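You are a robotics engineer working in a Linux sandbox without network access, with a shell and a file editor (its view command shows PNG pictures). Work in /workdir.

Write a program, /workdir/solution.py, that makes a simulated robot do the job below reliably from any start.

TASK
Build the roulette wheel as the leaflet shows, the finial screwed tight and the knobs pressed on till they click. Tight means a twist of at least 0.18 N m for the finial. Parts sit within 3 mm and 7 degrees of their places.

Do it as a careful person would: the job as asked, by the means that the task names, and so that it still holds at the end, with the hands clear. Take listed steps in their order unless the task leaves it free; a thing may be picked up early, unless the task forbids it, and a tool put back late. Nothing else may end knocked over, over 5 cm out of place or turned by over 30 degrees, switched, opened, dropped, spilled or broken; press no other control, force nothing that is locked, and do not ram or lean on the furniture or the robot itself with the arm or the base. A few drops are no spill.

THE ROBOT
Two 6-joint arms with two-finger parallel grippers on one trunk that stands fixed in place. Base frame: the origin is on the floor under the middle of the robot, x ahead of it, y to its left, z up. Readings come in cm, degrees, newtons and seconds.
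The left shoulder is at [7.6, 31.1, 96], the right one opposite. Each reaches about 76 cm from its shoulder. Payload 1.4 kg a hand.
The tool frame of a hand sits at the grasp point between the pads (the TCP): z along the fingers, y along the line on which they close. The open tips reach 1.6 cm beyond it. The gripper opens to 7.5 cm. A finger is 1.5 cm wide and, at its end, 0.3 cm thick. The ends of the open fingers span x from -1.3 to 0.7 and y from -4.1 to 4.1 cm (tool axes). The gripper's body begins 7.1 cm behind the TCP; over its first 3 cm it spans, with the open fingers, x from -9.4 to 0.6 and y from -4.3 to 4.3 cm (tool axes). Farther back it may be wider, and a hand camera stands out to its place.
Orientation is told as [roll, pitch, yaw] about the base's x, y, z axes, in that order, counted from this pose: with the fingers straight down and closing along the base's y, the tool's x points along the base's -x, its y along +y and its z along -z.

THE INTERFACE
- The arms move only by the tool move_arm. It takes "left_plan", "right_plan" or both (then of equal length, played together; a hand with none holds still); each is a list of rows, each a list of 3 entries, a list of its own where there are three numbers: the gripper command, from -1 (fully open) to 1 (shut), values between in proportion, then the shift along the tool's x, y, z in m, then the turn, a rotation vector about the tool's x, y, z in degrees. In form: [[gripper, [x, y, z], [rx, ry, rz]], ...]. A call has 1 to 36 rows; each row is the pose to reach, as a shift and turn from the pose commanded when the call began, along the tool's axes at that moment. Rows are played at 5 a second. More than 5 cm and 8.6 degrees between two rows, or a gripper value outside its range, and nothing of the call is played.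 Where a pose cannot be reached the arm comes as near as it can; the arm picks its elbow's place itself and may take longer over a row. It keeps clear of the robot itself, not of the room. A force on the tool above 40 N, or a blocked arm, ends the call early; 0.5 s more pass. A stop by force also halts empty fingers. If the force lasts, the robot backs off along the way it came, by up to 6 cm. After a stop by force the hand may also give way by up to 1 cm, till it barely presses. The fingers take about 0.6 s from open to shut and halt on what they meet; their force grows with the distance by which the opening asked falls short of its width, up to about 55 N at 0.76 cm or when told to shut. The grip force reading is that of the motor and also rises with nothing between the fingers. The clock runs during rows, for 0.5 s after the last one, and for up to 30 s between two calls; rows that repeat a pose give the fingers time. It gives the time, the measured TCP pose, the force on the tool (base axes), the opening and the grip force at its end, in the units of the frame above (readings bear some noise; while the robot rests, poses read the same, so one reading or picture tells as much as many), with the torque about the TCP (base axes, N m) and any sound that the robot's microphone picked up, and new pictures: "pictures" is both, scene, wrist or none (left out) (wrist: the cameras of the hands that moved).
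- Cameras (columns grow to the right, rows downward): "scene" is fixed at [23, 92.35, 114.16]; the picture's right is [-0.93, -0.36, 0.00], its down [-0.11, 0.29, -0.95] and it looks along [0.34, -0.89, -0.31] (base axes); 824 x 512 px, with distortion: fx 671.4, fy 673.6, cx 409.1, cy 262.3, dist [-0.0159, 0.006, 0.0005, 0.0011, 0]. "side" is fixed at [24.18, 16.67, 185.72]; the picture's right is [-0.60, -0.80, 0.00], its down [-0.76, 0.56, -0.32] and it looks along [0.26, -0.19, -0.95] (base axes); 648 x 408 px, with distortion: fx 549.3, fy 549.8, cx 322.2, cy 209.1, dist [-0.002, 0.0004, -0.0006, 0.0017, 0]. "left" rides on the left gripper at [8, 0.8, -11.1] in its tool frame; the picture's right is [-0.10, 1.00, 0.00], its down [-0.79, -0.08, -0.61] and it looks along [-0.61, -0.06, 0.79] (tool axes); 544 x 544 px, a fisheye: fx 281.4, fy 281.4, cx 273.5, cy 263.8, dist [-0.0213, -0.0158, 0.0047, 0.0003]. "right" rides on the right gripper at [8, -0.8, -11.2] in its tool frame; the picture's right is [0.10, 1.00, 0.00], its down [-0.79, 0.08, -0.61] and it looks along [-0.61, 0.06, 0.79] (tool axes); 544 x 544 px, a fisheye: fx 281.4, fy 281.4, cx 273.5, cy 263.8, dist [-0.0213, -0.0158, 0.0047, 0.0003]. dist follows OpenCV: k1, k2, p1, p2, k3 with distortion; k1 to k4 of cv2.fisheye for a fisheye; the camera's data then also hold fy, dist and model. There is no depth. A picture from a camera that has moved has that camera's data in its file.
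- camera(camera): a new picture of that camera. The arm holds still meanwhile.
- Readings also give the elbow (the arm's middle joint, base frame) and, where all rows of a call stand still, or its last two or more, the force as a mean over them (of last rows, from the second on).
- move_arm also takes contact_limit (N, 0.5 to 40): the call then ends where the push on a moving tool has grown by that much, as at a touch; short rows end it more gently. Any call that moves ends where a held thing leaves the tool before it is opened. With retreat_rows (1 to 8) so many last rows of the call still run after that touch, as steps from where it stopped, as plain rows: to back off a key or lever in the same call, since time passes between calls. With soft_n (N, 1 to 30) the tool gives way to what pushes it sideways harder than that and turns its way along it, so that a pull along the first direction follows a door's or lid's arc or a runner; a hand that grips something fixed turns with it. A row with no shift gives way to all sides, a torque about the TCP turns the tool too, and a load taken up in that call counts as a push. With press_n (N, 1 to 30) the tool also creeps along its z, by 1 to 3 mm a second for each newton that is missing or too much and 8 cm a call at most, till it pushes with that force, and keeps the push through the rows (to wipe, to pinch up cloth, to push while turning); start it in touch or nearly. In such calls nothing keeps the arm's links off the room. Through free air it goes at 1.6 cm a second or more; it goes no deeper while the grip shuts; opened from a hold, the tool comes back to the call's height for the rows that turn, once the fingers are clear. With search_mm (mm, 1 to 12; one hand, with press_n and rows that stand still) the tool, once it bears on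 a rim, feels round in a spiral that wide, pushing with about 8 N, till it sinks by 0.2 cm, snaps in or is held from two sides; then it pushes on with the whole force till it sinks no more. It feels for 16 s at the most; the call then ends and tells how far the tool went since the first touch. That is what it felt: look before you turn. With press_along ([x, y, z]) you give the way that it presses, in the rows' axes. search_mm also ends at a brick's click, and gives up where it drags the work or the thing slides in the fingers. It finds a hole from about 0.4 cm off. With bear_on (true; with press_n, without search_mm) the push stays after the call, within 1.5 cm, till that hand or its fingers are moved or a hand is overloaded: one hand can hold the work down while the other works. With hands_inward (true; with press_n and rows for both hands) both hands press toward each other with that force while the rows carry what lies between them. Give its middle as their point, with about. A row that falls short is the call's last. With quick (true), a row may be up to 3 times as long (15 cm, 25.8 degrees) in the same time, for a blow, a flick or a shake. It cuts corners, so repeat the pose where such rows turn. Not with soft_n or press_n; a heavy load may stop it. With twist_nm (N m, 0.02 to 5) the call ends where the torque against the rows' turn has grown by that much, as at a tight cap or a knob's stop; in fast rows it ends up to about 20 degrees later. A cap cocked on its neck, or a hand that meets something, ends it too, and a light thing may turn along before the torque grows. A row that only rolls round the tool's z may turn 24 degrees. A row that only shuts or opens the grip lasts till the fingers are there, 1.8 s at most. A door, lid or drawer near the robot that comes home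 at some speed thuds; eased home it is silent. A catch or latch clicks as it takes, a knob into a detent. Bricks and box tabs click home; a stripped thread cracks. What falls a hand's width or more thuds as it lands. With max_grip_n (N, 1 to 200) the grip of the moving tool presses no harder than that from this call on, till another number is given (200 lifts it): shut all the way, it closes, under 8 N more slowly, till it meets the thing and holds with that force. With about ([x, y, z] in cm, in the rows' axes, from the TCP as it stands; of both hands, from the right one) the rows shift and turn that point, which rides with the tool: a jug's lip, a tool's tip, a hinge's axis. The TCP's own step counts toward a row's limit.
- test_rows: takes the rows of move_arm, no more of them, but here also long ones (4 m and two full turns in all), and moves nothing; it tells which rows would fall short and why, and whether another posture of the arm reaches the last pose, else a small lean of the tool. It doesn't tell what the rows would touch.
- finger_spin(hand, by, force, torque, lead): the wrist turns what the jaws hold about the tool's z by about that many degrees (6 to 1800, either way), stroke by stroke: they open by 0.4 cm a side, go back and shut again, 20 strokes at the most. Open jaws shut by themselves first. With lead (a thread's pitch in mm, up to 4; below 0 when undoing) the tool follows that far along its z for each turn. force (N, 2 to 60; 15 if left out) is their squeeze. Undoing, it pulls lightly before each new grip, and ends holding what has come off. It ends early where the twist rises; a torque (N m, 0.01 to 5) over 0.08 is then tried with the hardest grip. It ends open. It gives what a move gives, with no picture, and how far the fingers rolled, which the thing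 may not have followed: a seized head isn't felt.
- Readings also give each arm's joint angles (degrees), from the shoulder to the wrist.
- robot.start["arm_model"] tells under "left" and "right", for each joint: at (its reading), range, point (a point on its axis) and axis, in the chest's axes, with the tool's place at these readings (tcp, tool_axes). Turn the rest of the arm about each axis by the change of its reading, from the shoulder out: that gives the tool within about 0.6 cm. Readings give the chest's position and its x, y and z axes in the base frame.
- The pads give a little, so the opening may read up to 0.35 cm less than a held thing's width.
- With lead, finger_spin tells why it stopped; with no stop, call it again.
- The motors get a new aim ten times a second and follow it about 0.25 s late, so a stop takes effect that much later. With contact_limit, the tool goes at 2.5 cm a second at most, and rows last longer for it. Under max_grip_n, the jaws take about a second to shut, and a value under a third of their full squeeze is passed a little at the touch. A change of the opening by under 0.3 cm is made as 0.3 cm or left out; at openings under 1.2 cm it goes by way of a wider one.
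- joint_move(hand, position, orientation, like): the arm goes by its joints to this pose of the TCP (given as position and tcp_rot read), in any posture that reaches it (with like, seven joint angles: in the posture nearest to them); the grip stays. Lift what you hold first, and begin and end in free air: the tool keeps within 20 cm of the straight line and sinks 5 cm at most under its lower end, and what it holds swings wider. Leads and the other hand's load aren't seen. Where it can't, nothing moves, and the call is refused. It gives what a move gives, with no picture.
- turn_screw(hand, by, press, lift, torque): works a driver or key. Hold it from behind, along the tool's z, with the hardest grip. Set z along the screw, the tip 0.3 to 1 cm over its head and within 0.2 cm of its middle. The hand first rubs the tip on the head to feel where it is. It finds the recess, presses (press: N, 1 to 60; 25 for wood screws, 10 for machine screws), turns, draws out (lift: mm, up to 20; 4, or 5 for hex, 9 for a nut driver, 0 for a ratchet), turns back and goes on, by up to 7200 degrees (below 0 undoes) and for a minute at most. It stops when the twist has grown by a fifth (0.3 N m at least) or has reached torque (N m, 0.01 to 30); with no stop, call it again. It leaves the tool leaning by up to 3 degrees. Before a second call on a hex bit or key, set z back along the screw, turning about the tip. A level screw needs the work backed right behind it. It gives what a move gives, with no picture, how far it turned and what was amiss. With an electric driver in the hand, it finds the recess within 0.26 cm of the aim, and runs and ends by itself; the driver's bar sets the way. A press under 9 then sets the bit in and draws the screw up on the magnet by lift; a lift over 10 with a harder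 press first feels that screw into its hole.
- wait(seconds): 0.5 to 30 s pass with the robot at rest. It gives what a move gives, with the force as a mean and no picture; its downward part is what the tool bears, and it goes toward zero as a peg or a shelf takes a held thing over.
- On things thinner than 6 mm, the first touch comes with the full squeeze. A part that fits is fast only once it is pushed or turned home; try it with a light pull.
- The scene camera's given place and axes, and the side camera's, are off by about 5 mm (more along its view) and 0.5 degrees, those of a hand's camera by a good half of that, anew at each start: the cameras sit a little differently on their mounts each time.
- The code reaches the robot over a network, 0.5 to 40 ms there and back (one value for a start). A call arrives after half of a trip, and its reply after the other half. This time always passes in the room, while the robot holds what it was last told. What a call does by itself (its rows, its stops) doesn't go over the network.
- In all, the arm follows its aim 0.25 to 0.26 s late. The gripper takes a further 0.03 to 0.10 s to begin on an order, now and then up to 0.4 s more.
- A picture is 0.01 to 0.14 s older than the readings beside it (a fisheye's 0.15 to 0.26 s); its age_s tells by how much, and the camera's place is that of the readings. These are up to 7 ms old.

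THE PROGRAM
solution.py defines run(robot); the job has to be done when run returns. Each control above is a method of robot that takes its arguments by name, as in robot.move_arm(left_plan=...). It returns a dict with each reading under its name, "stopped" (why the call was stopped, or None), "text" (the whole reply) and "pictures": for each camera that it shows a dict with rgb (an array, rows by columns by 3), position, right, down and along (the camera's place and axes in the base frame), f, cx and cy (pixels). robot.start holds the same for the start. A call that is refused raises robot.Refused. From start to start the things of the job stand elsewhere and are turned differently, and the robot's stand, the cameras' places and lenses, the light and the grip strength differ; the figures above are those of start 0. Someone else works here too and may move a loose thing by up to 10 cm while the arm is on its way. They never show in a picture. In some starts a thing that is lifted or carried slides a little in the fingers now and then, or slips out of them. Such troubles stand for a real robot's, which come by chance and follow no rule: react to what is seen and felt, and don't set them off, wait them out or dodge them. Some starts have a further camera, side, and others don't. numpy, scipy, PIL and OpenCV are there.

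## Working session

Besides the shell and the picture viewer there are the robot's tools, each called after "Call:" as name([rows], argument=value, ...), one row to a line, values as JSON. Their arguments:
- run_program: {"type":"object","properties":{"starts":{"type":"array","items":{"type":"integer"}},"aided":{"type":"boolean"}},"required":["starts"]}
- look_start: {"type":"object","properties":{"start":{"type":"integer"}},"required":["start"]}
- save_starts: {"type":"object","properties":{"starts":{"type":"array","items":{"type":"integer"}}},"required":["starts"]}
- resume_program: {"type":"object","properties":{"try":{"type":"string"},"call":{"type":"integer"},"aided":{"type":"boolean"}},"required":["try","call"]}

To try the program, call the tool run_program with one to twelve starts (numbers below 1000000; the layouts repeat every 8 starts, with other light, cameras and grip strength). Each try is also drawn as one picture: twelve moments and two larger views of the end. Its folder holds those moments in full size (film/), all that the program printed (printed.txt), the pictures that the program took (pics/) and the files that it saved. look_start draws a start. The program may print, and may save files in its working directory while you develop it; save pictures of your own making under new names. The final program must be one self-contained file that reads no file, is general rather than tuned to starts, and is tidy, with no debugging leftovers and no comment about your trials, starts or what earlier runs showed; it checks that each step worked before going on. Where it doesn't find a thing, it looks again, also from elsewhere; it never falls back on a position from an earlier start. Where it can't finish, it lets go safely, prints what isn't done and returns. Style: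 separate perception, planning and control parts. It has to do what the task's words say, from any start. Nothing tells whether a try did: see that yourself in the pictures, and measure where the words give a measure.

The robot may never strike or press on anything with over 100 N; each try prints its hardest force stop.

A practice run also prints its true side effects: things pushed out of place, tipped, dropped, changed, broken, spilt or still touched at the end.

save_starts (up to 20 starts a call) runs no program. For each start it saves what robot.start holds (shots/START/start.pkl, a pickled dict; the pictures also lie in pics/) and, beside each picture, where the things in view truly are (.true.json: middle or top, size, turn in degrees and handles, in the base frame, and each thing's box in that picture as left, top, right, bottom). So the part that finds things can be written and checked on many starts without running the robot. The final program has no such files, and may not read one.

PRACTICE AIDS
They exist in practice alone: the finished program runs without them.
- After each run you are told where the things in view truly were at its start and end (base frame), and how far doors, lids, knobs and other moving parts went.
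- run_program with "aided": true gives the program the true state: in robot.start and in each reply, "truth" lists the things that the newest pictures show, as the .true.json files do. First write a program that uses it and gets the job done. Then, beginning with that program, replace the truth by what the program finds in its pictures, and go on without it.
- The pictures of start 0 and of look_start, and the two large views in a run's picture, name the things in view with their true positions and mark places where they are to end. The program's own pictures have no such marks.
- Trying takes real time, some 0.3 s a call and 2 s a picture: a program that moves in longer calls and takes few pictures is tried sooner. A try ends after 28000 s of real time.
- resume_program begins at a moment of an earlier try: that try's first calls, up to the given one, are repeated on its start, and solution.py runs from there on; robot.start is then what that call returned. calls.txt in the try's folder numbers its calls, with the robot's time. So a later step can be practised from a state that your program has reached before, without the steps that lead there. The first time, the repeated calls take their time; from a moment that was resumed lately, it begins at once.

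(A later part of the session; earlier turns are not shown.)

```bash
cd /workdir; ls; wc -l src/* dev/*; cat src/00_head* src/10_geometry*
```

```text
__pycache__
dev
m1.png
m2.png
pics
runs
shots
solution.py
src
start0
    22 src/00_head.py
   273 src/10_geometry.py
   203 src/20_models.py
   193 src/30_vision.py
   179 src/35_calibration.py
   111 src/50_space.py
    38 src/52_grasps.py
    35 src/55_views.py
   114 src/60_arm.py
    65 src/70_cell.py
    35 dev/ba.py
    28 dev/ba_finger.py
    25 dev/base0.py
    69 dev/base1.py
    17 dev/bl.py
    64 dev/bowl18.pkl
    59 dev/bowlfit.py
     3 dev/build.sh
    21 dev/cal18.py
    26 dev/camlib.py
    63 dev/core0.py
    16 dev/cu.py
   535 dev/err18.pkl
    15 dev/errfit.py
    32 dev/errfit2.py
    62 dev/exp.py
    66 dev/exp2.py
    32 dev/finger3d.py
    12 dev/fit_rotor.py
    14 dev/fit_tray.py
    18 dev/hull.py
    59 dev/kin18.pkl
    19 dev/kin_probe.py
    50 dev/lib.py
     6 dev/mont.py
    24 dev/plate.py
     9 dev/plate2.py
    12 dev/probe_an.py
    13 dev/stiff.py
    14 dev/t1.py
    11 dev/t2.py
     8 dev/t3.py
    10 dev/t4.py
    12 dev/t5.py
    19 dev/t_kin.py
    26 dev/t_kin2.py
    16 dev/t_mount.py
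    10 dev/t_spot.py
    45 dev/tail.py
     9 dev/v1.py
  2817 total
"""Builds the roulette wheel with two arms, guided by the hand cameras.

Lengths are in cm and angles in radians; a pose is a 4 x 4 matrix in the base frame.
The file has five parts: geometry, models, perception, planning and control.
"""
import itertools
import math
from dataclasses import dataclass, field
from functools import cached_property, lru_cache

import cv2
import numpy as np
from scipy.spatial import ConvexHull
from scipy.spatial.transform import Rotation

DEG = math.pi / 180
SIDES = ("left", "right")
UP = np.array([0.0, 0.0, 1.0])


class Trouble(Exception):
    """A step cannot be done as things stand."""
# ======================================================================================
# Geometry
# ======================================================================================

def rot_x(angle):
    c, s = math.cos(angle), math.sin(angle)
    return np.array([[1, 0, 0], [0, c, -s], [0, s, c]])


def rot_y(angle):
    c, s = math.cos(angle), math.sin(angle)
    return np.array([[c, 0, s], [0, 1, 0], [-s, 0, c]])


def rot_z(angle):
    c, s = math.cos(angle), math.sin(angle)
    return np.array([[c, -s, 0], [s, c, 0], [0, 0, 1]])


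def rotation(vector):
    return cv2.Rodrigues(np.asarray(vector, float))[0]


def rotation_vector(matrix):
    cosine = (np.trace(matrix) - 1) / 2
    if cosine < -0.9:
        return Rotation.from_matrix(matrix).as_rotvec()
    axis = np.array([matrix[2, 1] - matrix[1, 2], matrix[0, 2] - matrix[2, 0], matrix[1, 0] - matrix[0, 1]]) / 2
    sine = math.sqrt(axis @ axis)
    return axis * (math.atan2(sine, cosine) / sine) if sine > 1e-12 else axis


def frame(place=(0, 0, 0), axes=None):
    pose = np.eye(4)
    pose[:3, 3] = place
    if axes is not None:
        pose[:3, :3] = axes
    return pose


def upright(place, yaw=0.0):
    return frame(place, rot_z(yaw))


def inverse(pose):
    return frame(-pose[:3, 3] @ pose[:3, :3], pose[:3, :3].T)


def carry(pose, points):
    """Takes points from the pose's own axes to the outer ones."""
    return np.asarray(points) @ pose[:3, :3].T + pose[:3, 3]


def localise(pose, points):
    """Takes points from the outer axes to the pose's own."""
    return (np.asarray(points) - pose[:3, 3]) @ pose[:3, :3]


def nudged(pose, step):
    """Shifts a pose by step[:3] and turns it about its origin by step[3:], in the outer axes."""
    return frame(pose[:3, 3] + step[:3], rotation(step[3:]) @ pose[:3, :3])


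def step_between(start, end):
    return np.concatenate([end[:3, 3] - start[:3, 3], rotation_vector(end[:3, :3] @ start[:3, :3].T)])


def shifted(pose, shift):
    return frame(pose[:3, 3] + shift, pose[:3, :3])


def raised(pose, height):
    return shifted(pose, height * UP)


def swung(pose, centre, angle):
    """Turns a pose about the vertical through a point."""
    return upright(centre, angle) @ shifted(pose, -np.asarray(centre))


def yaw_of(pose):
    return math.atan2(pose[1, 0] - pose[0, 1], pose[0, 0] + pose[1, 1])


def tilt_of(pose):
    return math.acos(min(1.0, max(-1.0, pose[2, 2])))


def wrapped(angle, period=2 * math.pi):
    return (angle + period / 2) % period - period / 2


def heading(vector):
    return math.atan2(vector[1], vector[0])


def direction(angle):
    return np.array([math.cos(angle), math.sin(angle), 0.0])


def length(vector):
    return float(np.linalg.norm(vector))


def unit(vectors):
    return vectors / (np.linalg.norm(vectors, axis=-1, keepdims=True) + 1e-12)


def apart(first, second):
    """The level distance between two poses."""
    return length(first[:2, 3] - second[:2, 3])


def spread(shift, height, tilt, yaw):
    """The covariance of a pose that is known to within these amounts."""
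    return np.diag(np.square([shift, shift, height, tilt, tilt, yaw]))


def spread_in(axes, deviations):
    """The covariance of a pose from its six deviations along and about the given axes."""
    both = np.kron(np.eye(2), axes)
    return both @ np.diag(np.square(deviations)) @ both.T


# ---- solids --------------------------------------------------------------------------
# A solid tells how far points are from it and which lines of sight it cuts, and it gives
# the edges seen from an eye as rows of (point, tangent, colour step across the edge).

ANY_STEP = (0, 0, 0)


def edge_rows(points, tangents, step=ANY_STEP):
    rows = np.empty((len(points), 9))
    rows[:, :3], rows[:, 3:6], rows[:, 6:] = points, tangents, step
    return rows


def line_edge(start, end, spacing, step=ANY_STEP):
    start, end = np.asarray(start, float), np.asarray(end, float)
    count = max(1, round(length(end - start) / spacing) - 1)
    along = np.arange(1, count + 1)[:, None] / (count + 1)
    return edge_rows(start + along * (end - start), unit(end - start), step)


def ring_edge(radius, height, spacing, step=ANY_STEP):
    angles = np.linspace(0, 2 * math.pi, int(np.clip(2 * math.pi * radius / spacing, 8, 140)), endpoint=False)
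    c, s = np.cos(angles), np.sin(angles)
    return edge_rows(np.c_[radius * c, radius * s, height + 0 * c], np.c_[-s, c, 0 * c], step)


class Lathe:
    """A solid of revolution. Its outline of (radius, height) runs outward along the bottom.

    rings are the corners of the outline that show as edges, limbs those that show only against
    the background, and flanks the stretches that do so.
    """

    def __init__(self, outline, rings=(), flanks=(), limbs=()):
        self.outline = np.array(outline, float)
        self.rings, self.flanks, self.limbs = rings, flanks, limbs
        self.radius, self.top = self.outline.max(axis=0)
        self.bottom = self.outline[:, 1].min()
        self.cell = 0.02 if self.radius < 4 else 0.04
        self.corners = np.vstack([ring_edge(radius, height, 1.5)[:, :3] for radius, height in self.outline])

    @cached_property
    def grid(self):
        corners = np.round(((self.outline - (0, self.bottom - 1)) / self.cell) * 16).astype(np.int32)
        solid = np.zeros(corners.max(axis=0)[::-1] // 16 + round(1 / self.cell), np.uint8)
        cv2.fillPoly(solid, [corners], 1, shift=4)
        outside, inside = (cv2.distanceTransform(part, cv2.DIST_L2, 0) for part in (1 - solid, solid))
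        return (outside - np.maximum(inside - 1, 0)) * self.cell

    def distance(self, points):
        rows, columns = self.grid.shape
        column = np.hypot(points[..., 0], points[..., 1]) / self.cell
        row = (points[..., 2] - self.bottom + 1) / self.cell
        near_column, near_row = np.minimum(column, columns - 1), np.clip(row, 0, rows - 1)
        near = self.grid[(near_row + 0.5).astype(int), (near_column + 0.5).astype(int)]
        beyond = np.hypot(column - near_column, row - near_row) * self.cell
        return np.where(beyond > 0, np.maximum(np.hypot(near, beyond), beyond + 0.98), near)

    def cuts(self, points, eye, margin):
        rays = eye - points
        far = np.linalg.norm(rays, axis=1)
        rays /= far[:, None]
        half = (self.top - self.bottom) / 2
        offset = points - (0, 0, self.bottom + half)
        middle = -(offset * rays).sum(axis=1)
        chord = np.sqrt(np.maximum(middle ** 2 - (offset ** 2).sum(axis=1) + self.radius ** 2 + half ** 2 + 0.3, 0))
        travelled, far = np.maximum(middle - chord, 0.12), np.minimum(far, middle + chord)
        cut = np.zeros(len(points), bool)
        live = np.flatnonzero(travelled < far)
        for _ in range(40):
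            if not len(live):
                break
            free = self.distance(points[live] + travelled[live, None] * rays[live]) - margin
            cut[live] = free < 0
            travelled[live] += np.maximum(free, 0.1)
            live = live[(free >= 0) & (travelled[live] < far[live])]
        return cut

    def edges(self, eye, spacing):
        found = [ring_edge(*self.outline[index], spacing) for index in self.rings]
        for index in self.limbs:
            rows = ring_edge(*self.outline[index], spacing)
            out = unit(rows[:, :2]) @ eye[:2] - self.outline[index, 0]
            facing = [rise * out > run * (eye[2] - rows[:, 2])
                      for run, rise in np.diff(self.outline[index - 1:index + 2], axis=0)]
            found.append(rows[facing[0] != facing[1]])
        for index in self.flanks:
            (low_r, low_z), (high_r, high_z) = self.outline[index:index + 2]
            cosine = (low_r + (high_r - low_r) * (eye[2] - low_z) / (high_z - low_z)) / (length(eye[:2]) + 1e-9)
            if abs(cosine) < 0.9:
                for side in (-1, 1):
                    out = direction(heading(eye) + side * math.acos(cosine))
                    found.append(line_edge(low_r * out + low_z * UP, high_r * out + high_z * UP, spacing))
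        return found


class Convex:
    """The hull of some corners; lines are the pairs of corners that show as edges."""

    def __init__(self, corners, lines=()):
        self.corners, self.lines = np.array(corners, float), lines
        self.planes = np.unique(ConvexHull(self.corners).equations.round(6), axis=0)
        self.box = self.corners.min(axis=0), self.corners.max(axis=0)

    def distance(self, points):
        beyond = np.linalg.norm(points - np.clip(points, *self.box), axis=-1)
        faces = (points @ self.planes[:, :3].T + self.planes[:, 3]).max(axis=-1)
        return np.where(faces > 0, np.maximum(faces, beyond), faces)

    def cuts(self, points, eye, margin):
        here = points @ self.planes[:, :3].T + self.planes[:, 3] - margin
        there = self.planes[:, :3] @ eye + self.planes[:, 3] - margin
        crossing = here / (here - there + 1e-12)
        enter = np.where(here > 0, np.where(there > 0, np.inf, crossing), 0).max(axis=1)
        leave = np.where((here <= 0) & (there > 0), crossing, 1).min(axis=1)
        return enter < leave

    def edges(self, eye, spacing):
        return [line_edge(self.corners[a], self.corners[b], spacing) for a, b in self.lines]


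def box(xs, ys, zs, lines=()):
    return Convex(list(itertools.product(xs, ys, zs)), lines)


class Shape:
    """A thing made of placed solids; marks(spacing) gives further edges on its surface."""

    def __init__(self, solids, marks=None):
        self.solids = [item if isinstance(item, tuple) else (item, np.eye(4)) for item in solids]
        self.marks = marks
        self.corners = np.vstack([carry(place, solid.corners) for solid, place in self.solids])
        self.extent = np.linalg.norm(self.corners, axis=1).max()

    def distance(self, points):
        return np.min([solid.distance(localise(place, points)) for solid, place in self.solids], axis=0)

    def cuts(self, points, eye, margin):
        return np.any([solid.cuts(localise(place, points), localise(place, eye), margin)
                       for solid, place in self.solids], axis=0)

    def edges(self, eye, spacing):
        """The edges that the shape itself does not hide from the eye."""
        found = list(self.marks(spacing)) if self.marks else []
        for solid, place in self.solids:
            for rows in solid.edges(localise(place, eye), spacing):
                found.append(edge_rows(carry(place, rows[:, :3]), rows[:, 3:6] @ place[:3, :3].T, rows[:, 6:]))
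        rows = np.vstack(found)
        return rows[~self.cuts(rows[:, :3], eye, -0.015)]
```

```bash
cd /workdir; cat src/20_models* src/30_vision*
```

```text
# ======================================================================================
# Models of the parts and of the robot. A part's origin is the middle of its underside.
# ======================================================================================

SLOT_RADIUS, SLOT_HEIGHT = 11.0, 3.93
SLOTS = [upright(SLOT_RADIUS * direction(k * 45 * DEG) + SLOT_HEIGHT * UP, (45 * k + 90 * (1 - k % 2)) * DEG)
         for k in range(8)]
PINS = [4.55 * direction(k * 90 * DEG) for k in range(4)]


def rectangle_edges(place, half_length, half_width, spacing, step=ANY_STEP):
    corners = carry(place, np.array([[1, 1, 0], [-1, 1, 0], [-1, -1, 0], [1, -1, 0]]) * (half_length, half_width, 0))
    return [line_edge(a, b, spacing, step) for a, b in zip(corners, np.roll(corners, -1, axis=0))]


def bowl_rings(spacing):
    return [ring_edge(9.37, 3.58, spacing, (1, 0, 0.5)), ring_edge(12.66, 4.03, spacing, (-1, 0, -1)),
            ring_edge(14.18, 5.71, 2 * spacing, (1, 0, 1)), ring_edge(14.71, 5.71, 2 * spacing, (-1, 0, -1))]


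def bowl_slots(spacing):
    return [edge for slot in SLOTS for edge in
            rectangle_edges(raised(slot, 0.04), 0.6, 0.3, min(spacing, 0.2), (1, 0, 0))
            + rectangle_edges(raised(slot, 0.04), 0.95, 0.61, min(spacing, 0.3))]


BOWL_BODY = Lathe([(0, 0), (15.15, 0), (15.15, 5.3), (14.8, 5.65), (14.0, 5.65), (12.7, 3.98), (9.4, 3.54),
                   (9.4, 1.1), (0.6, 1.1), (0.6, 4.0), (0.4, 4.3), (0, 4.3)])
BOWL_RINGS, BOWL_SLOTS = Shape([BOWL_BODY], bowl_rings), Shape([BOWL_BODY], bowl_slots)
BOWL = Shape([BOWL_BODY], lambda spacing: bowl_rings(spacing) + bowl_slots(spacing))

DEFLECTOR = Shape([
    Convex([(x, y, z) for z in (0.89, 1.57) for x, y in
            ((1.3, 0), (0.45, 0.6), (-0.45, 0.6), (-1.3, 0), (-0.45, -0.6), (0.45, -0.6))]
           + [(0.4, 0, 1.95), (-0.4, 0, 1.95)],
           [(6, 7), (7, 8), (8, 9), (9, 10), (10, 11), (11, 6), (12, 13), (12, 6), (12, 7), (12, 11),
            (13, 8), (13, 9), (13, 10)]),
    box((-0.55, 0.55), (-0.25, 0.25), (0, 0.9))])

BEARING = Shape([Lathe([(0.64, 0), (1.6, 0), (1.6, 1.0), (0.64, 1.0)], rings=(1, 2, 3), flanks=(1,))],
                lambda spacing: [ring_edge(1.35, 1.01, spacing, (0, 0, 1)), ring_edge(0.94, 1.01, spacing, (0, 0, -1))])

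ROTOR = Shape([Lathe([(0, 0), (9.05, 0), (9.05, 1.3), (5.48, 1.52), (1.53, 2.58), (1.53, 4.37), (0.35, 4.37),
                      (0.35, 9.15), (0.39, 9.15), (0.39, 9.97), (0.28, 10.1), (0, 10.1)],
                     rings=(2, 4, 5, 10), flanks=(4, 6, 8))],
              lambda spacing: [ring_edge(5.48, 1.53, spacing, (-1, 0, -1))])

TURRET = Shape([Lathe([(0.42, 0), (1.6, 0), (1.6, 0.35), (1.18, 0.66), (0.96, 2.8), (1.2, 3.0), (1.2, 3.4), (0.42, 3.4)],
                      rings=(1, 2, 3, 6, 7), flanks=(3, 5))])

CROSS = Shape([Lathe([(0.51, 0), (1.2, 0), (1.2, 1.17), (0.51, 1.17)], rings=(1, 2, 3), flanks=(1,))]
              + [(solid, upright(pin, heading(pin))) for pin in PINS for solid in (
                  box((-3.4, -0.55), (-0.265, 0.265), (0.03, 0.49), [(1, 5), (3, 7), (0, 4), (2, 6)]),
                  Lathe([(0, 0), (0.565, 0), (0.565, 0.5), (0.21, 0.5), (0.21, 1.33), (0, 1.33)],
                        rings=(1, 2, 4), flanks=(3,)))])

FINIAL = Shape([Lathe([(0, 0), (1.3, 0), (1.3, 1.36), (0.3, 2.15), (0.57, 2.76), (0.18, 3.4), (0, 3.4)],
                      rings=(1, 2, 5), flanks=(1, 2, 4), limbs=(4,))])

KNOB = Shape([Lathe([(0, 0), (0.745, 0), (0.75, 1.11), (0.665, 1.5), (0.36, 1.8), (0, 1.8)],
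                    rings=(1,), flanks=(1, 2, 3), limbs=(2, 3, 4))])

TRAY_HOLES = [upright((x, y, 1.0)) for x in (-6.9, -2.3, 2.3, 6.9) for y in (-2.5, 2.5)]
TRAY = Shape([box((-8.8, 8.8), (-4.2, 4.2), (0, 1.59), [(1, 3), (3, 7), (7, 5), (5, 1), (0, 2), (2, 6), (6, 4), (4, 0)])])


@dataclass(eq=False)
class Kind:
    """A kind of part: it is gripped across width, the finger tips at tip_height over its origin.

    grip_turns are the hand's possible yaws relative to the part; a round part has none.
    """
    name: str
    shape: Shape
    width: float = 0.0
    tip_height: float = 0.0
    grip_turns: tuple = ()

    @property
    def opening(self):
        return self.width + 1.4


A_DEFLECTOR = Kind("deflector", DEFLECTOR, 1.2, 1.02, (0, 180 * DEG))
A_BEARING = Kind("bearing", BEARING, 3.2, 0.2)
A_ROTOR = Kind("rotor", ROTOR, 0.7, 6.3)
A_TURRET = Kind("turret", TURRET, 2.4, 1.2)
A_CROSS = Kind("cross", CROSS, 2.4, 0.25, tuple(k * DEG for k in (45, 135, 225, 315)))
A_FINIAL = Kind("finial", FINIAL, 2.6, 0.3)
A_KNOB = Kind("knob", KNOB, 1.5, 0.3)
A_BOWL, A_TRAY = Kind("bowl", BOWL), Kind("tray", TRAY)

# ---- the hand, in the tool's axes ------------------------------------------------------

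OPEN, FINGER_FRONT, FINGER_TIP = 7.5, 0.55, 1.65
FINGER_BACK = [(0.334, 1.37), (0.555, 0.17), (0.73, -0.93), (1.027, -1.73), (1.53, -2.93), (2.19, -4.53)]


def finger_slant(z):
    return -0.58 - 0.89 * (FINGER_TIP - z)


def finger_piece(side, sections):
    return Convex([(x, side * y, z) for z, thickness in sections
                   for x in (FINGER_FRONT, finger_slant(z)) for y in (0.03, 0.03 + thickness)])


FINGER_PIECES = [(side, finger_piece(side, sections)) for side in (-1, 1)
                 for sections in ([(FINGER_TIP, 0.3), (-0.8, 0.735)], [(-0.8, 0.735), (-6.5, 3.0)])]


def fingers(gap):
    return Shape([(piece, frame((0, side * gap / 2, 0))) for side, piece in FINGER_PIECES])


class FingerLines:
    """The outline of the open fingers as their own camera sees it."""

    def __init__(self, gap):
        self.gap = gap

    def edges(self, eye, spacing):
        found = []
        for side in (-1, 1):
            back = [(FINGER_FRONT + 0.02, y, z) for y, z in FINGER_BACK]
            lines = [(a, b, spacing) for a, b in zip(back, back[1:])]
            lines += [((-1.24, 0.06, 1.27), (-3.36, 0.06, -1.83), spacing),
                      ((FINGER_FRONT, 0.06, 0.9), (FINGER_FRONT, 0.06, -4.1), spacing),
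                      ((FINGER_FRONT, 0.08, FINGER_TIP), (FINGER_FRONT, 0.28, FINGER_TIP), 0.05)]
            for *ends, pace in lines:
                found.append(line_edge(*(np.add(ends, (0, self.gap / 2, 0)) * (1, side, 1)), pace))
        return np.vstack(found)


@lru_cache(maxsize=64)
def hand_balls(gap):
    """Balls (x, y, z, radius) that cover the hand, its camera and the camera's bracket."""
    balls = [(x, side * (gap / 2 + y), z, 0.03 + 0.06 * (FINGER_TIP - z))
             for thickness, z in [(0.3, FINGER_TIP), (0.43, 0.9), *FINGER_BACK[1:], (2.15, -6.5)]
             for x in np.linspace(finger_slant(z), FINGER_FRONT, 3 if z > -2 else 5)
             for y in ((0.1, thickness) if z > -1 else (thickness,)) for side in (-1, 1)]
    balls += [(x, y, -8.6, 2.0) for x in (-8.2, -5.6, -3.0, -0.6) for y in (-3.0, 0, 3.0)]
    balls += [(8, y, -11.1, 1.9) for y in (-0.8, 0.8)]
    return np.array(balls + [(5, 0, -13, 2), (1.5, 0, -14, 2), (-4.4, 0, -12, 3.6), (-4.4, 0, -16.6, 4.2)])


# ---- the arm ---------------------------------------------------------------------------

UPPER_ARM, FOREARM, WRIST_LINK = 26.4, np.array([24.5, 0.0, 6.0]), 7.4
SHOULDER_OUT, HAND_OFFSET = 2.0, np.array([4.4, 0.0, 16.63])
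FLANGE_TO_TOOL = np.array([[0.0, 0, 1], [0, 1, 0], [-1, 0, 0]])
HAND_DOWN = np.diag([-1.0, 1, -1])
JOINT_LOW = np.array([-140, -86, -70, -86, -86, -116]) * DEG
JOINT_HIGH = np.array([140, 116, 83, 86, 86, 116]) * DEG
PLATE = Shape([box((-8, 16), (-42, 42), (79, 85.2))])


def hand_axes(yaw, lean=0.0):
    """Fingers down and closing across the yaw, their tips leaning out along it."""
    return rot_z(yaw) @ rot_y(-lean) @ HAND_DOWN


def arm_points(base, joints):
    """The shoulder, elbow, pitch joint and wrist, and the tool's axes."""
    swing = rot_z(joints[0])
    shoulder = base + swing[:, 0] * SHOULDER_OUT
    elbow = shoulder + swing @ rot_y(joints[1])[:, 2] * UPPER_ARM
    pitch = elbow + swing @ rot_y(joints[1] + joints[2]) @ FOREARM
    axes = swing @ rot_y(joints[1] + joints[2] + joints[3])
    wrist = pitch + axes[:, 0] * WRIST_LINK
    return shoulder, elbow, pitch, wrist, axes @ rot_z(joints[4]) @ rot_x(joints[5]) @ FLANGE_TO_TOOL


def tool_pose(base, joints):
    *_, wrist, axes = arm_points(base, joints)
    return frame(wrist + axes @ HAND_OFFSET, axes)


def joints_for(base, pose):
    """The joint angles, elbow up, that put the tool at a pose; None if it is too far."""
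    wrist = pose[:3, 3] - pose[:3, :3] @ HAND_OFFSET - base
    swing = heading(wrist)
    axes = rot_z(-swing) @ pose[:3, :3] @ FLANGE_TO_TOOL.T
    pitch = math.atan2(-axes[2, 0], axes[0, 0])
    out = math.hypot(wrist[0], wrist[1]) - SHOULDER_OUT - WRIST_LINK * math.cos(pitch)
    up = wrist[2] + WRIST_LINK * math.sin(pitch)
    forearm = math.hypot(FOREARM[0], FOREARM[2])
    cosine = (out ** 2 + up ** 2 - UPPER_ARM ** 2 - forearm ** 2) / (2 * UPPER_ARM * forearm)
    if abs(cosine) > 1:
        return None
    bend = math.acos(cosine)
    shoulder = math.atan2(out, up) - math.atan2(forearm * math.sin(bend), UPPER_ARM + forearm * cosine)
    elbow = bend - math.atan2(FOREARM[0], FOREARM[2])
    return np.array([swing, shoulder, elbow, pitch - shoulder - elbow,
                     math.asin(min(1.0, max(-1.0, axes[1, 0]))), math.atan2(-axes[1, 2], axes[1, 1])])


def arm_balls(base, joints):
    """Balls that cover the forearm and the wrist with its motor."""
    _, elbow, pitch, wrist, _ = arm_points(base, joints)
    outward = (rot_z(joints[0]) @ rot_y(joints[1:4].sum()))[:, 2]
    centres = [*np.linspace(elbow, pitch, 6), wrist + 3.5 * outward, wrist + 7 * outward]
    return np.c_[centres, [4.5] * 6 + [4, 4]]
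# ======================================================================================
# Perception
# ======================================================================================

class View:
    """A picture of a hand's fisheye camera; pose is where that camera is believed to be."""

    ORIENTATIONS = 8

    def __init__(self, picture, pose):
        self.rgb, self.pose = picture["rgb"], pose
        self.focal = np.array([picture["f"], picture.get("fy", picture["f"])])
        self.centre = np.array([picture["cx"], picture["cy"]])
        self.lens = np.array(picture["dist"], float)
        self.hand, self.blockers = None, []

    @property
    def eye(self):
        return self.pose[:3, 3]

    def _bend(self, angle):
        square = np.minimum(angle * angle, 2.5)
        return 1 + square * (self.lens[0] + square * (self.lens[1] + square * (self.lens[2] + square * self.lens[3])))

    def project(self, points):
        local = localise(self.pose, points)
        across = np.hypot(local[..., 0], local[..., 1]) + 1e-12
        angle = np.arctan2(across, local[..., 2])
        return local[..., :2] * (angle * self._bend(angle) / across)[..., None] * self.focal + self.centre

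    def rays(self, pixels):
        offset = (np.asarray(pixels, float) - self.centre) / self.focal
        bent = np.linalg.norm(offset, axis=-1) + 1e-12
        angle = bent
        for _ in range(6):
            angle = bent / self._bend(angle)
        local = np.concatenate([offset * (np.sin(angle) / bent)[..., None], np.cos(angle)[..., None]], axis=-1)
        return local @ self.pose[:3, :3].T

    def on_level(self, pixels, height):
        rays = self.rays(pixels)
        return self.eye + rays * ((height - self.eye[2]) / np.minimum(rays[..., 2], -0.02))[..., None]

    def shows(self, points, blockers=()):
        """Which points lie in the picture, above the hand's body and behind no blocker."""
        pixels = self.project(points)
        offset = pixels - self.centre
        seen = (np.linalg.norm(offset, axis=1) < 1.02 * self.focal[0]) & (offset[:, 1] < 0.3 * self.focal[1])
        seen &= (pixels > 4).all(axis=1) & (pixels[:, 0] < self.rgb.shape[1] - 5)
        for shape, pose, margin in itertools.chain(self.blockers, blockers):
            if seen.any():
                seen[seen] = ~shape.cuts(localise(pose, points[seen]), localise(pose, self.eye), margin)
        return seen

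    @cached_property
    def tones(self):
        """Lightness, redness and yellowness, each relative to the brightness round about."""
        smooth = cv2.GaussianBlur(self.rgb.astype(np.float32), (0, 0), 0.6)
        mix = np.float32([[1 / 3, 1 / 3, 1 / 3], [1.5, -1.5, 0], [0.75, 0.75, -1.5]])
        return cv2.transform(smooth, mix), cv2.GaussianBlur(smooth.mean(axis=2), (0, 0), 3) + 12

    @cached_property
    def edge_maps(self):
        """For each orientation, how surely an edge with that normal passes by each pixel."""
        tones, level = self.tones
        across, down = (cv2.Sobel(tones, cv2.CV_32F, *order, scale=1 / 8) / level[..., None]
                        for order in ((1, 0), (0, 1)))
        uneven, skew = (across ** 2 - down ** 2).sum(axis=2), 2 * (across * down).sum(axis=2)
        uneven, skew = (cv2.GaussianBlur(part, (0, 0), 0.7) for part in (uneven, skew))
        size = np.hypot(uneven, skew) + 1e-9
        strength = size / (size + 0.05 ** 2)
        strength *= np.sqrt(size / cv2.dilate(size, np.ones((5, 5), np.uint8)))
        angles = np.arange(self.ORIENTATIONS) * 2 * math.pi / self.ORIENTATIONS
        return np.float32([strength * np.maximum((uneven * math.cos(a) + skew * math.sin(a)) / size, 0) ** 3
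                           for a in angles])

    def crossings(self, pixels, normals, steps, reach):
        """The offsets and strengths of the four strongest edges along each normal."""
        pace = 0.5 if reach < 6 else 1.0
        offsets = np.arange(-reach - 1, reach + 1.01, pace)
        line = pixels[:, None] + normals[:, None] * offsets[:, None]
        sideways = 1.2 * normals[:, None, ::-1] * (-1, 1)
        tones, level = self.tones
        profile = sum(sample(tones, line + k * sideways) for k in (-1, 0, 1)) / 3
        slope = (profile[:, 2:] - profile[:, :-2]) / (2 * pace)
        strength = np.linalg.norm(slope, axis=2) * ((slope * steps[:, None]).sum(axis=2) >= 0)
        before, peak, after = strength[:, :-2], strength[:, 1:-1], strength[:, 2:]
        places = offsets[2:-2] + pace * 0.5 * (before - after) / np.minimum(before - 2 * peak + after, -1e-9)
        peak = peak * ((peak > before) & (peak >= after)) / sample(level, line[:, 2:-2])
        best = np.argsort(-peak, axis=1)[:, :4]
        return np.take_along_axis(places, best, 1), np.take_along_axis(peak, best, 1)


def sample(image, pixels, blend=cv2.INTER_CUBIC):
    pixels = pixels.astype(np.float32)
    return cv2.remap(image, pixels[..., 0], pixels[..., 1], blend, borderMode=cv2.BORDER_REPLICATE)


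class Outline:
    """The edges of a shape at a pose as they would show in a view."""

    def __init__(self, view, shape, pose, blockers=()):
        spacing = 3.0 * length(view.eye - pose[:3, 3]) / view.focal[0]
        rows = shape.edges(localise(pose, view.eye), spacing)
        points = carry(pose, rows[:, :3])
        seen = view.shows(points, blockers)
        self.share = seen.mean()
        self.view, self.pose, self.rows, self.points = view, pose, rows[seen], points[seen]
        self.pixels = view.project(self.points)
        tangents = unit(view.project(self.points + 0.01 * self.rows[:, 3:6] @ pose[:3, :3].T) - self.pixels)
        self.normals = tangents[:, ::-1] * (-1, 1)

    def __len__(self):
        return len(self.points)

    def slopes(self):
        """How each pixel moves with a nudge of the pose: an array of points x 2 x 6."""
        by_shift = np.stack([self.view.project(self.points + 1e-3 * axis) - self.pixels for axis in np.eye(3)], 2) * 1e3
        lever = (self.points - self.pose[:3, 3])[:, None]
        return np.concatenate([by_shift, np.cross(lever, by_shift)], axis=2)

    def best_shift(self, reach):
        """The shift in the picture at which the outline lies best on edges, and how well."""
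        maps = self.view.edge_maps
        count, rows, columns = maps.shape
        kinds = np.round(np.arctan2(self.normals[:, 1], self.normals[:, 0]) / math.pi * count).astype(int) % count
        total = np.zeros((2 * reach + 1,) * 2, np.float32)
        for kind, (u, v) in zip(kinds, np.round(self.pixels).astype(int) - reach):
            patch = maps[kind, max(v, 0):v + len(total), max(u, 0):u + len(total)]
            top, left = max(-v, 0), max(-u, 0)
            total[top:top + patch.shape[0], left:left + patch.shape[1]] += patch
        total = cv2.GaussianBlur(total, (0, 0), 0.8) / len(self)
        offsets = np.arange(-reach, reach + 1)
        total *= 1 - 0.1 * (offsets ** 2 + offsets[:, None] ** 2) / reach ** 2
        v, u = np.unravel_index(total.argmax(), total.shape)
        return np.array([u - reach, v - reach], float), float(total[v, u])


@dataclass
class Match:
    """A shape fitted to a picture. score is the share of its visible edges that were found."""
    pose: np.ndarray
    score: float = 0.0
    share: float = 0.0
    information: np.ndarray = field(default_factory=lambda: np.zeros((6, 6)))
    outline: Outline = None
    weights: np.ndarray = None
    errors: np.ndarray = None


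def search(view, shape, pose, doubt, blockers=(), yaws=(0.0,)):
    """Slides and turns the outline over the picture, as far as the doubt allows."""
    best = Match(pose)
    for yaw in yaws:
        outline = Outline(view, shape, nudged(pose, [0, 0, 0, 0, 0, yaw]), blockers)
        if len(outline) < 8:
            continue
        slope = outline.slopes().mean(axis=0)[:, :3]
        blur = slope @ doubt[:3, :3] @ slope.T
        shift, score = outline.best_shift(int(np.clip(2.5 * math.sqrt(np.linalg.eigvalsh(blur)[1]), 3, 70)))
        if score > best.score:
            best = Match(shifted(outline.pose, doubt[:3, :3] @ slope.T @ np.linalg.solve(blur, shift)), score)
    return best


def refine(view, shape, pose, doubt, blockers=(), expected=None, reaches=(5, 3, 2)):
    """Draws the outline onto the nearest edges; the doubt is about the expected pose."""
    expected = pose if expected is None else expected
    prior = np.linalg.inv(doubt)
    for reach in reaches:
        outline = Outline(view, shape, pose, blockers)
        if len(outline) < 8:
            return Match(pose)
        slopes = np.einsum("nk,nkj->nj", outline.normals, outline.slopes())
        offsets, strengths = view.crossings(outline.pixels, outline.normals, outline.rows[:, 6:], reach)
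        trust = strengths ** 2.5 / (strengths ** 2 + 0.05 ** 2) / np.sqrt(strengths.max(axis=1, keepdims=True) + 1e-9)
        pull, step = prior @ step_between(pose, expected), np.zeros(6)
        for width in np.geomspace(0.5 * reach, max(0.6, 0.2 * reach), 8):
            errors = offsets - (slopes @ step)[:, None]
            weights = trust * np.exp(-0.5 * (errors / width) ** 2)
            weights /= weights.sum(axis=1, keepdims=True) + 0.15
            weighted = slopes.T * (0.6 / width ** 2)
            information = (weighted * weights.sum(axis=1)) @ slopes
            step = np.linalg.solve(information + prior, weighted @ (weights * offsets).sum(axis=1) + pull)
        pose = nudged(pose, step)
    found = weights.sum(axis=1)
    errors = (weights * offsets).sum(axis=1) / (found + 1e-9)
    return Match(pose, float(found.mean() / 0.87), outline.share, information, outline, found, errors)


def locate(view, shape, expected, doubt, blockers=(), yaws=(0.0,)):
    rough = search(view, shape, expected, doubt, blockers, yaws)
    return refine(view, shape, rough.pose, doubt, blockers, expected) if rough.score else rough
```

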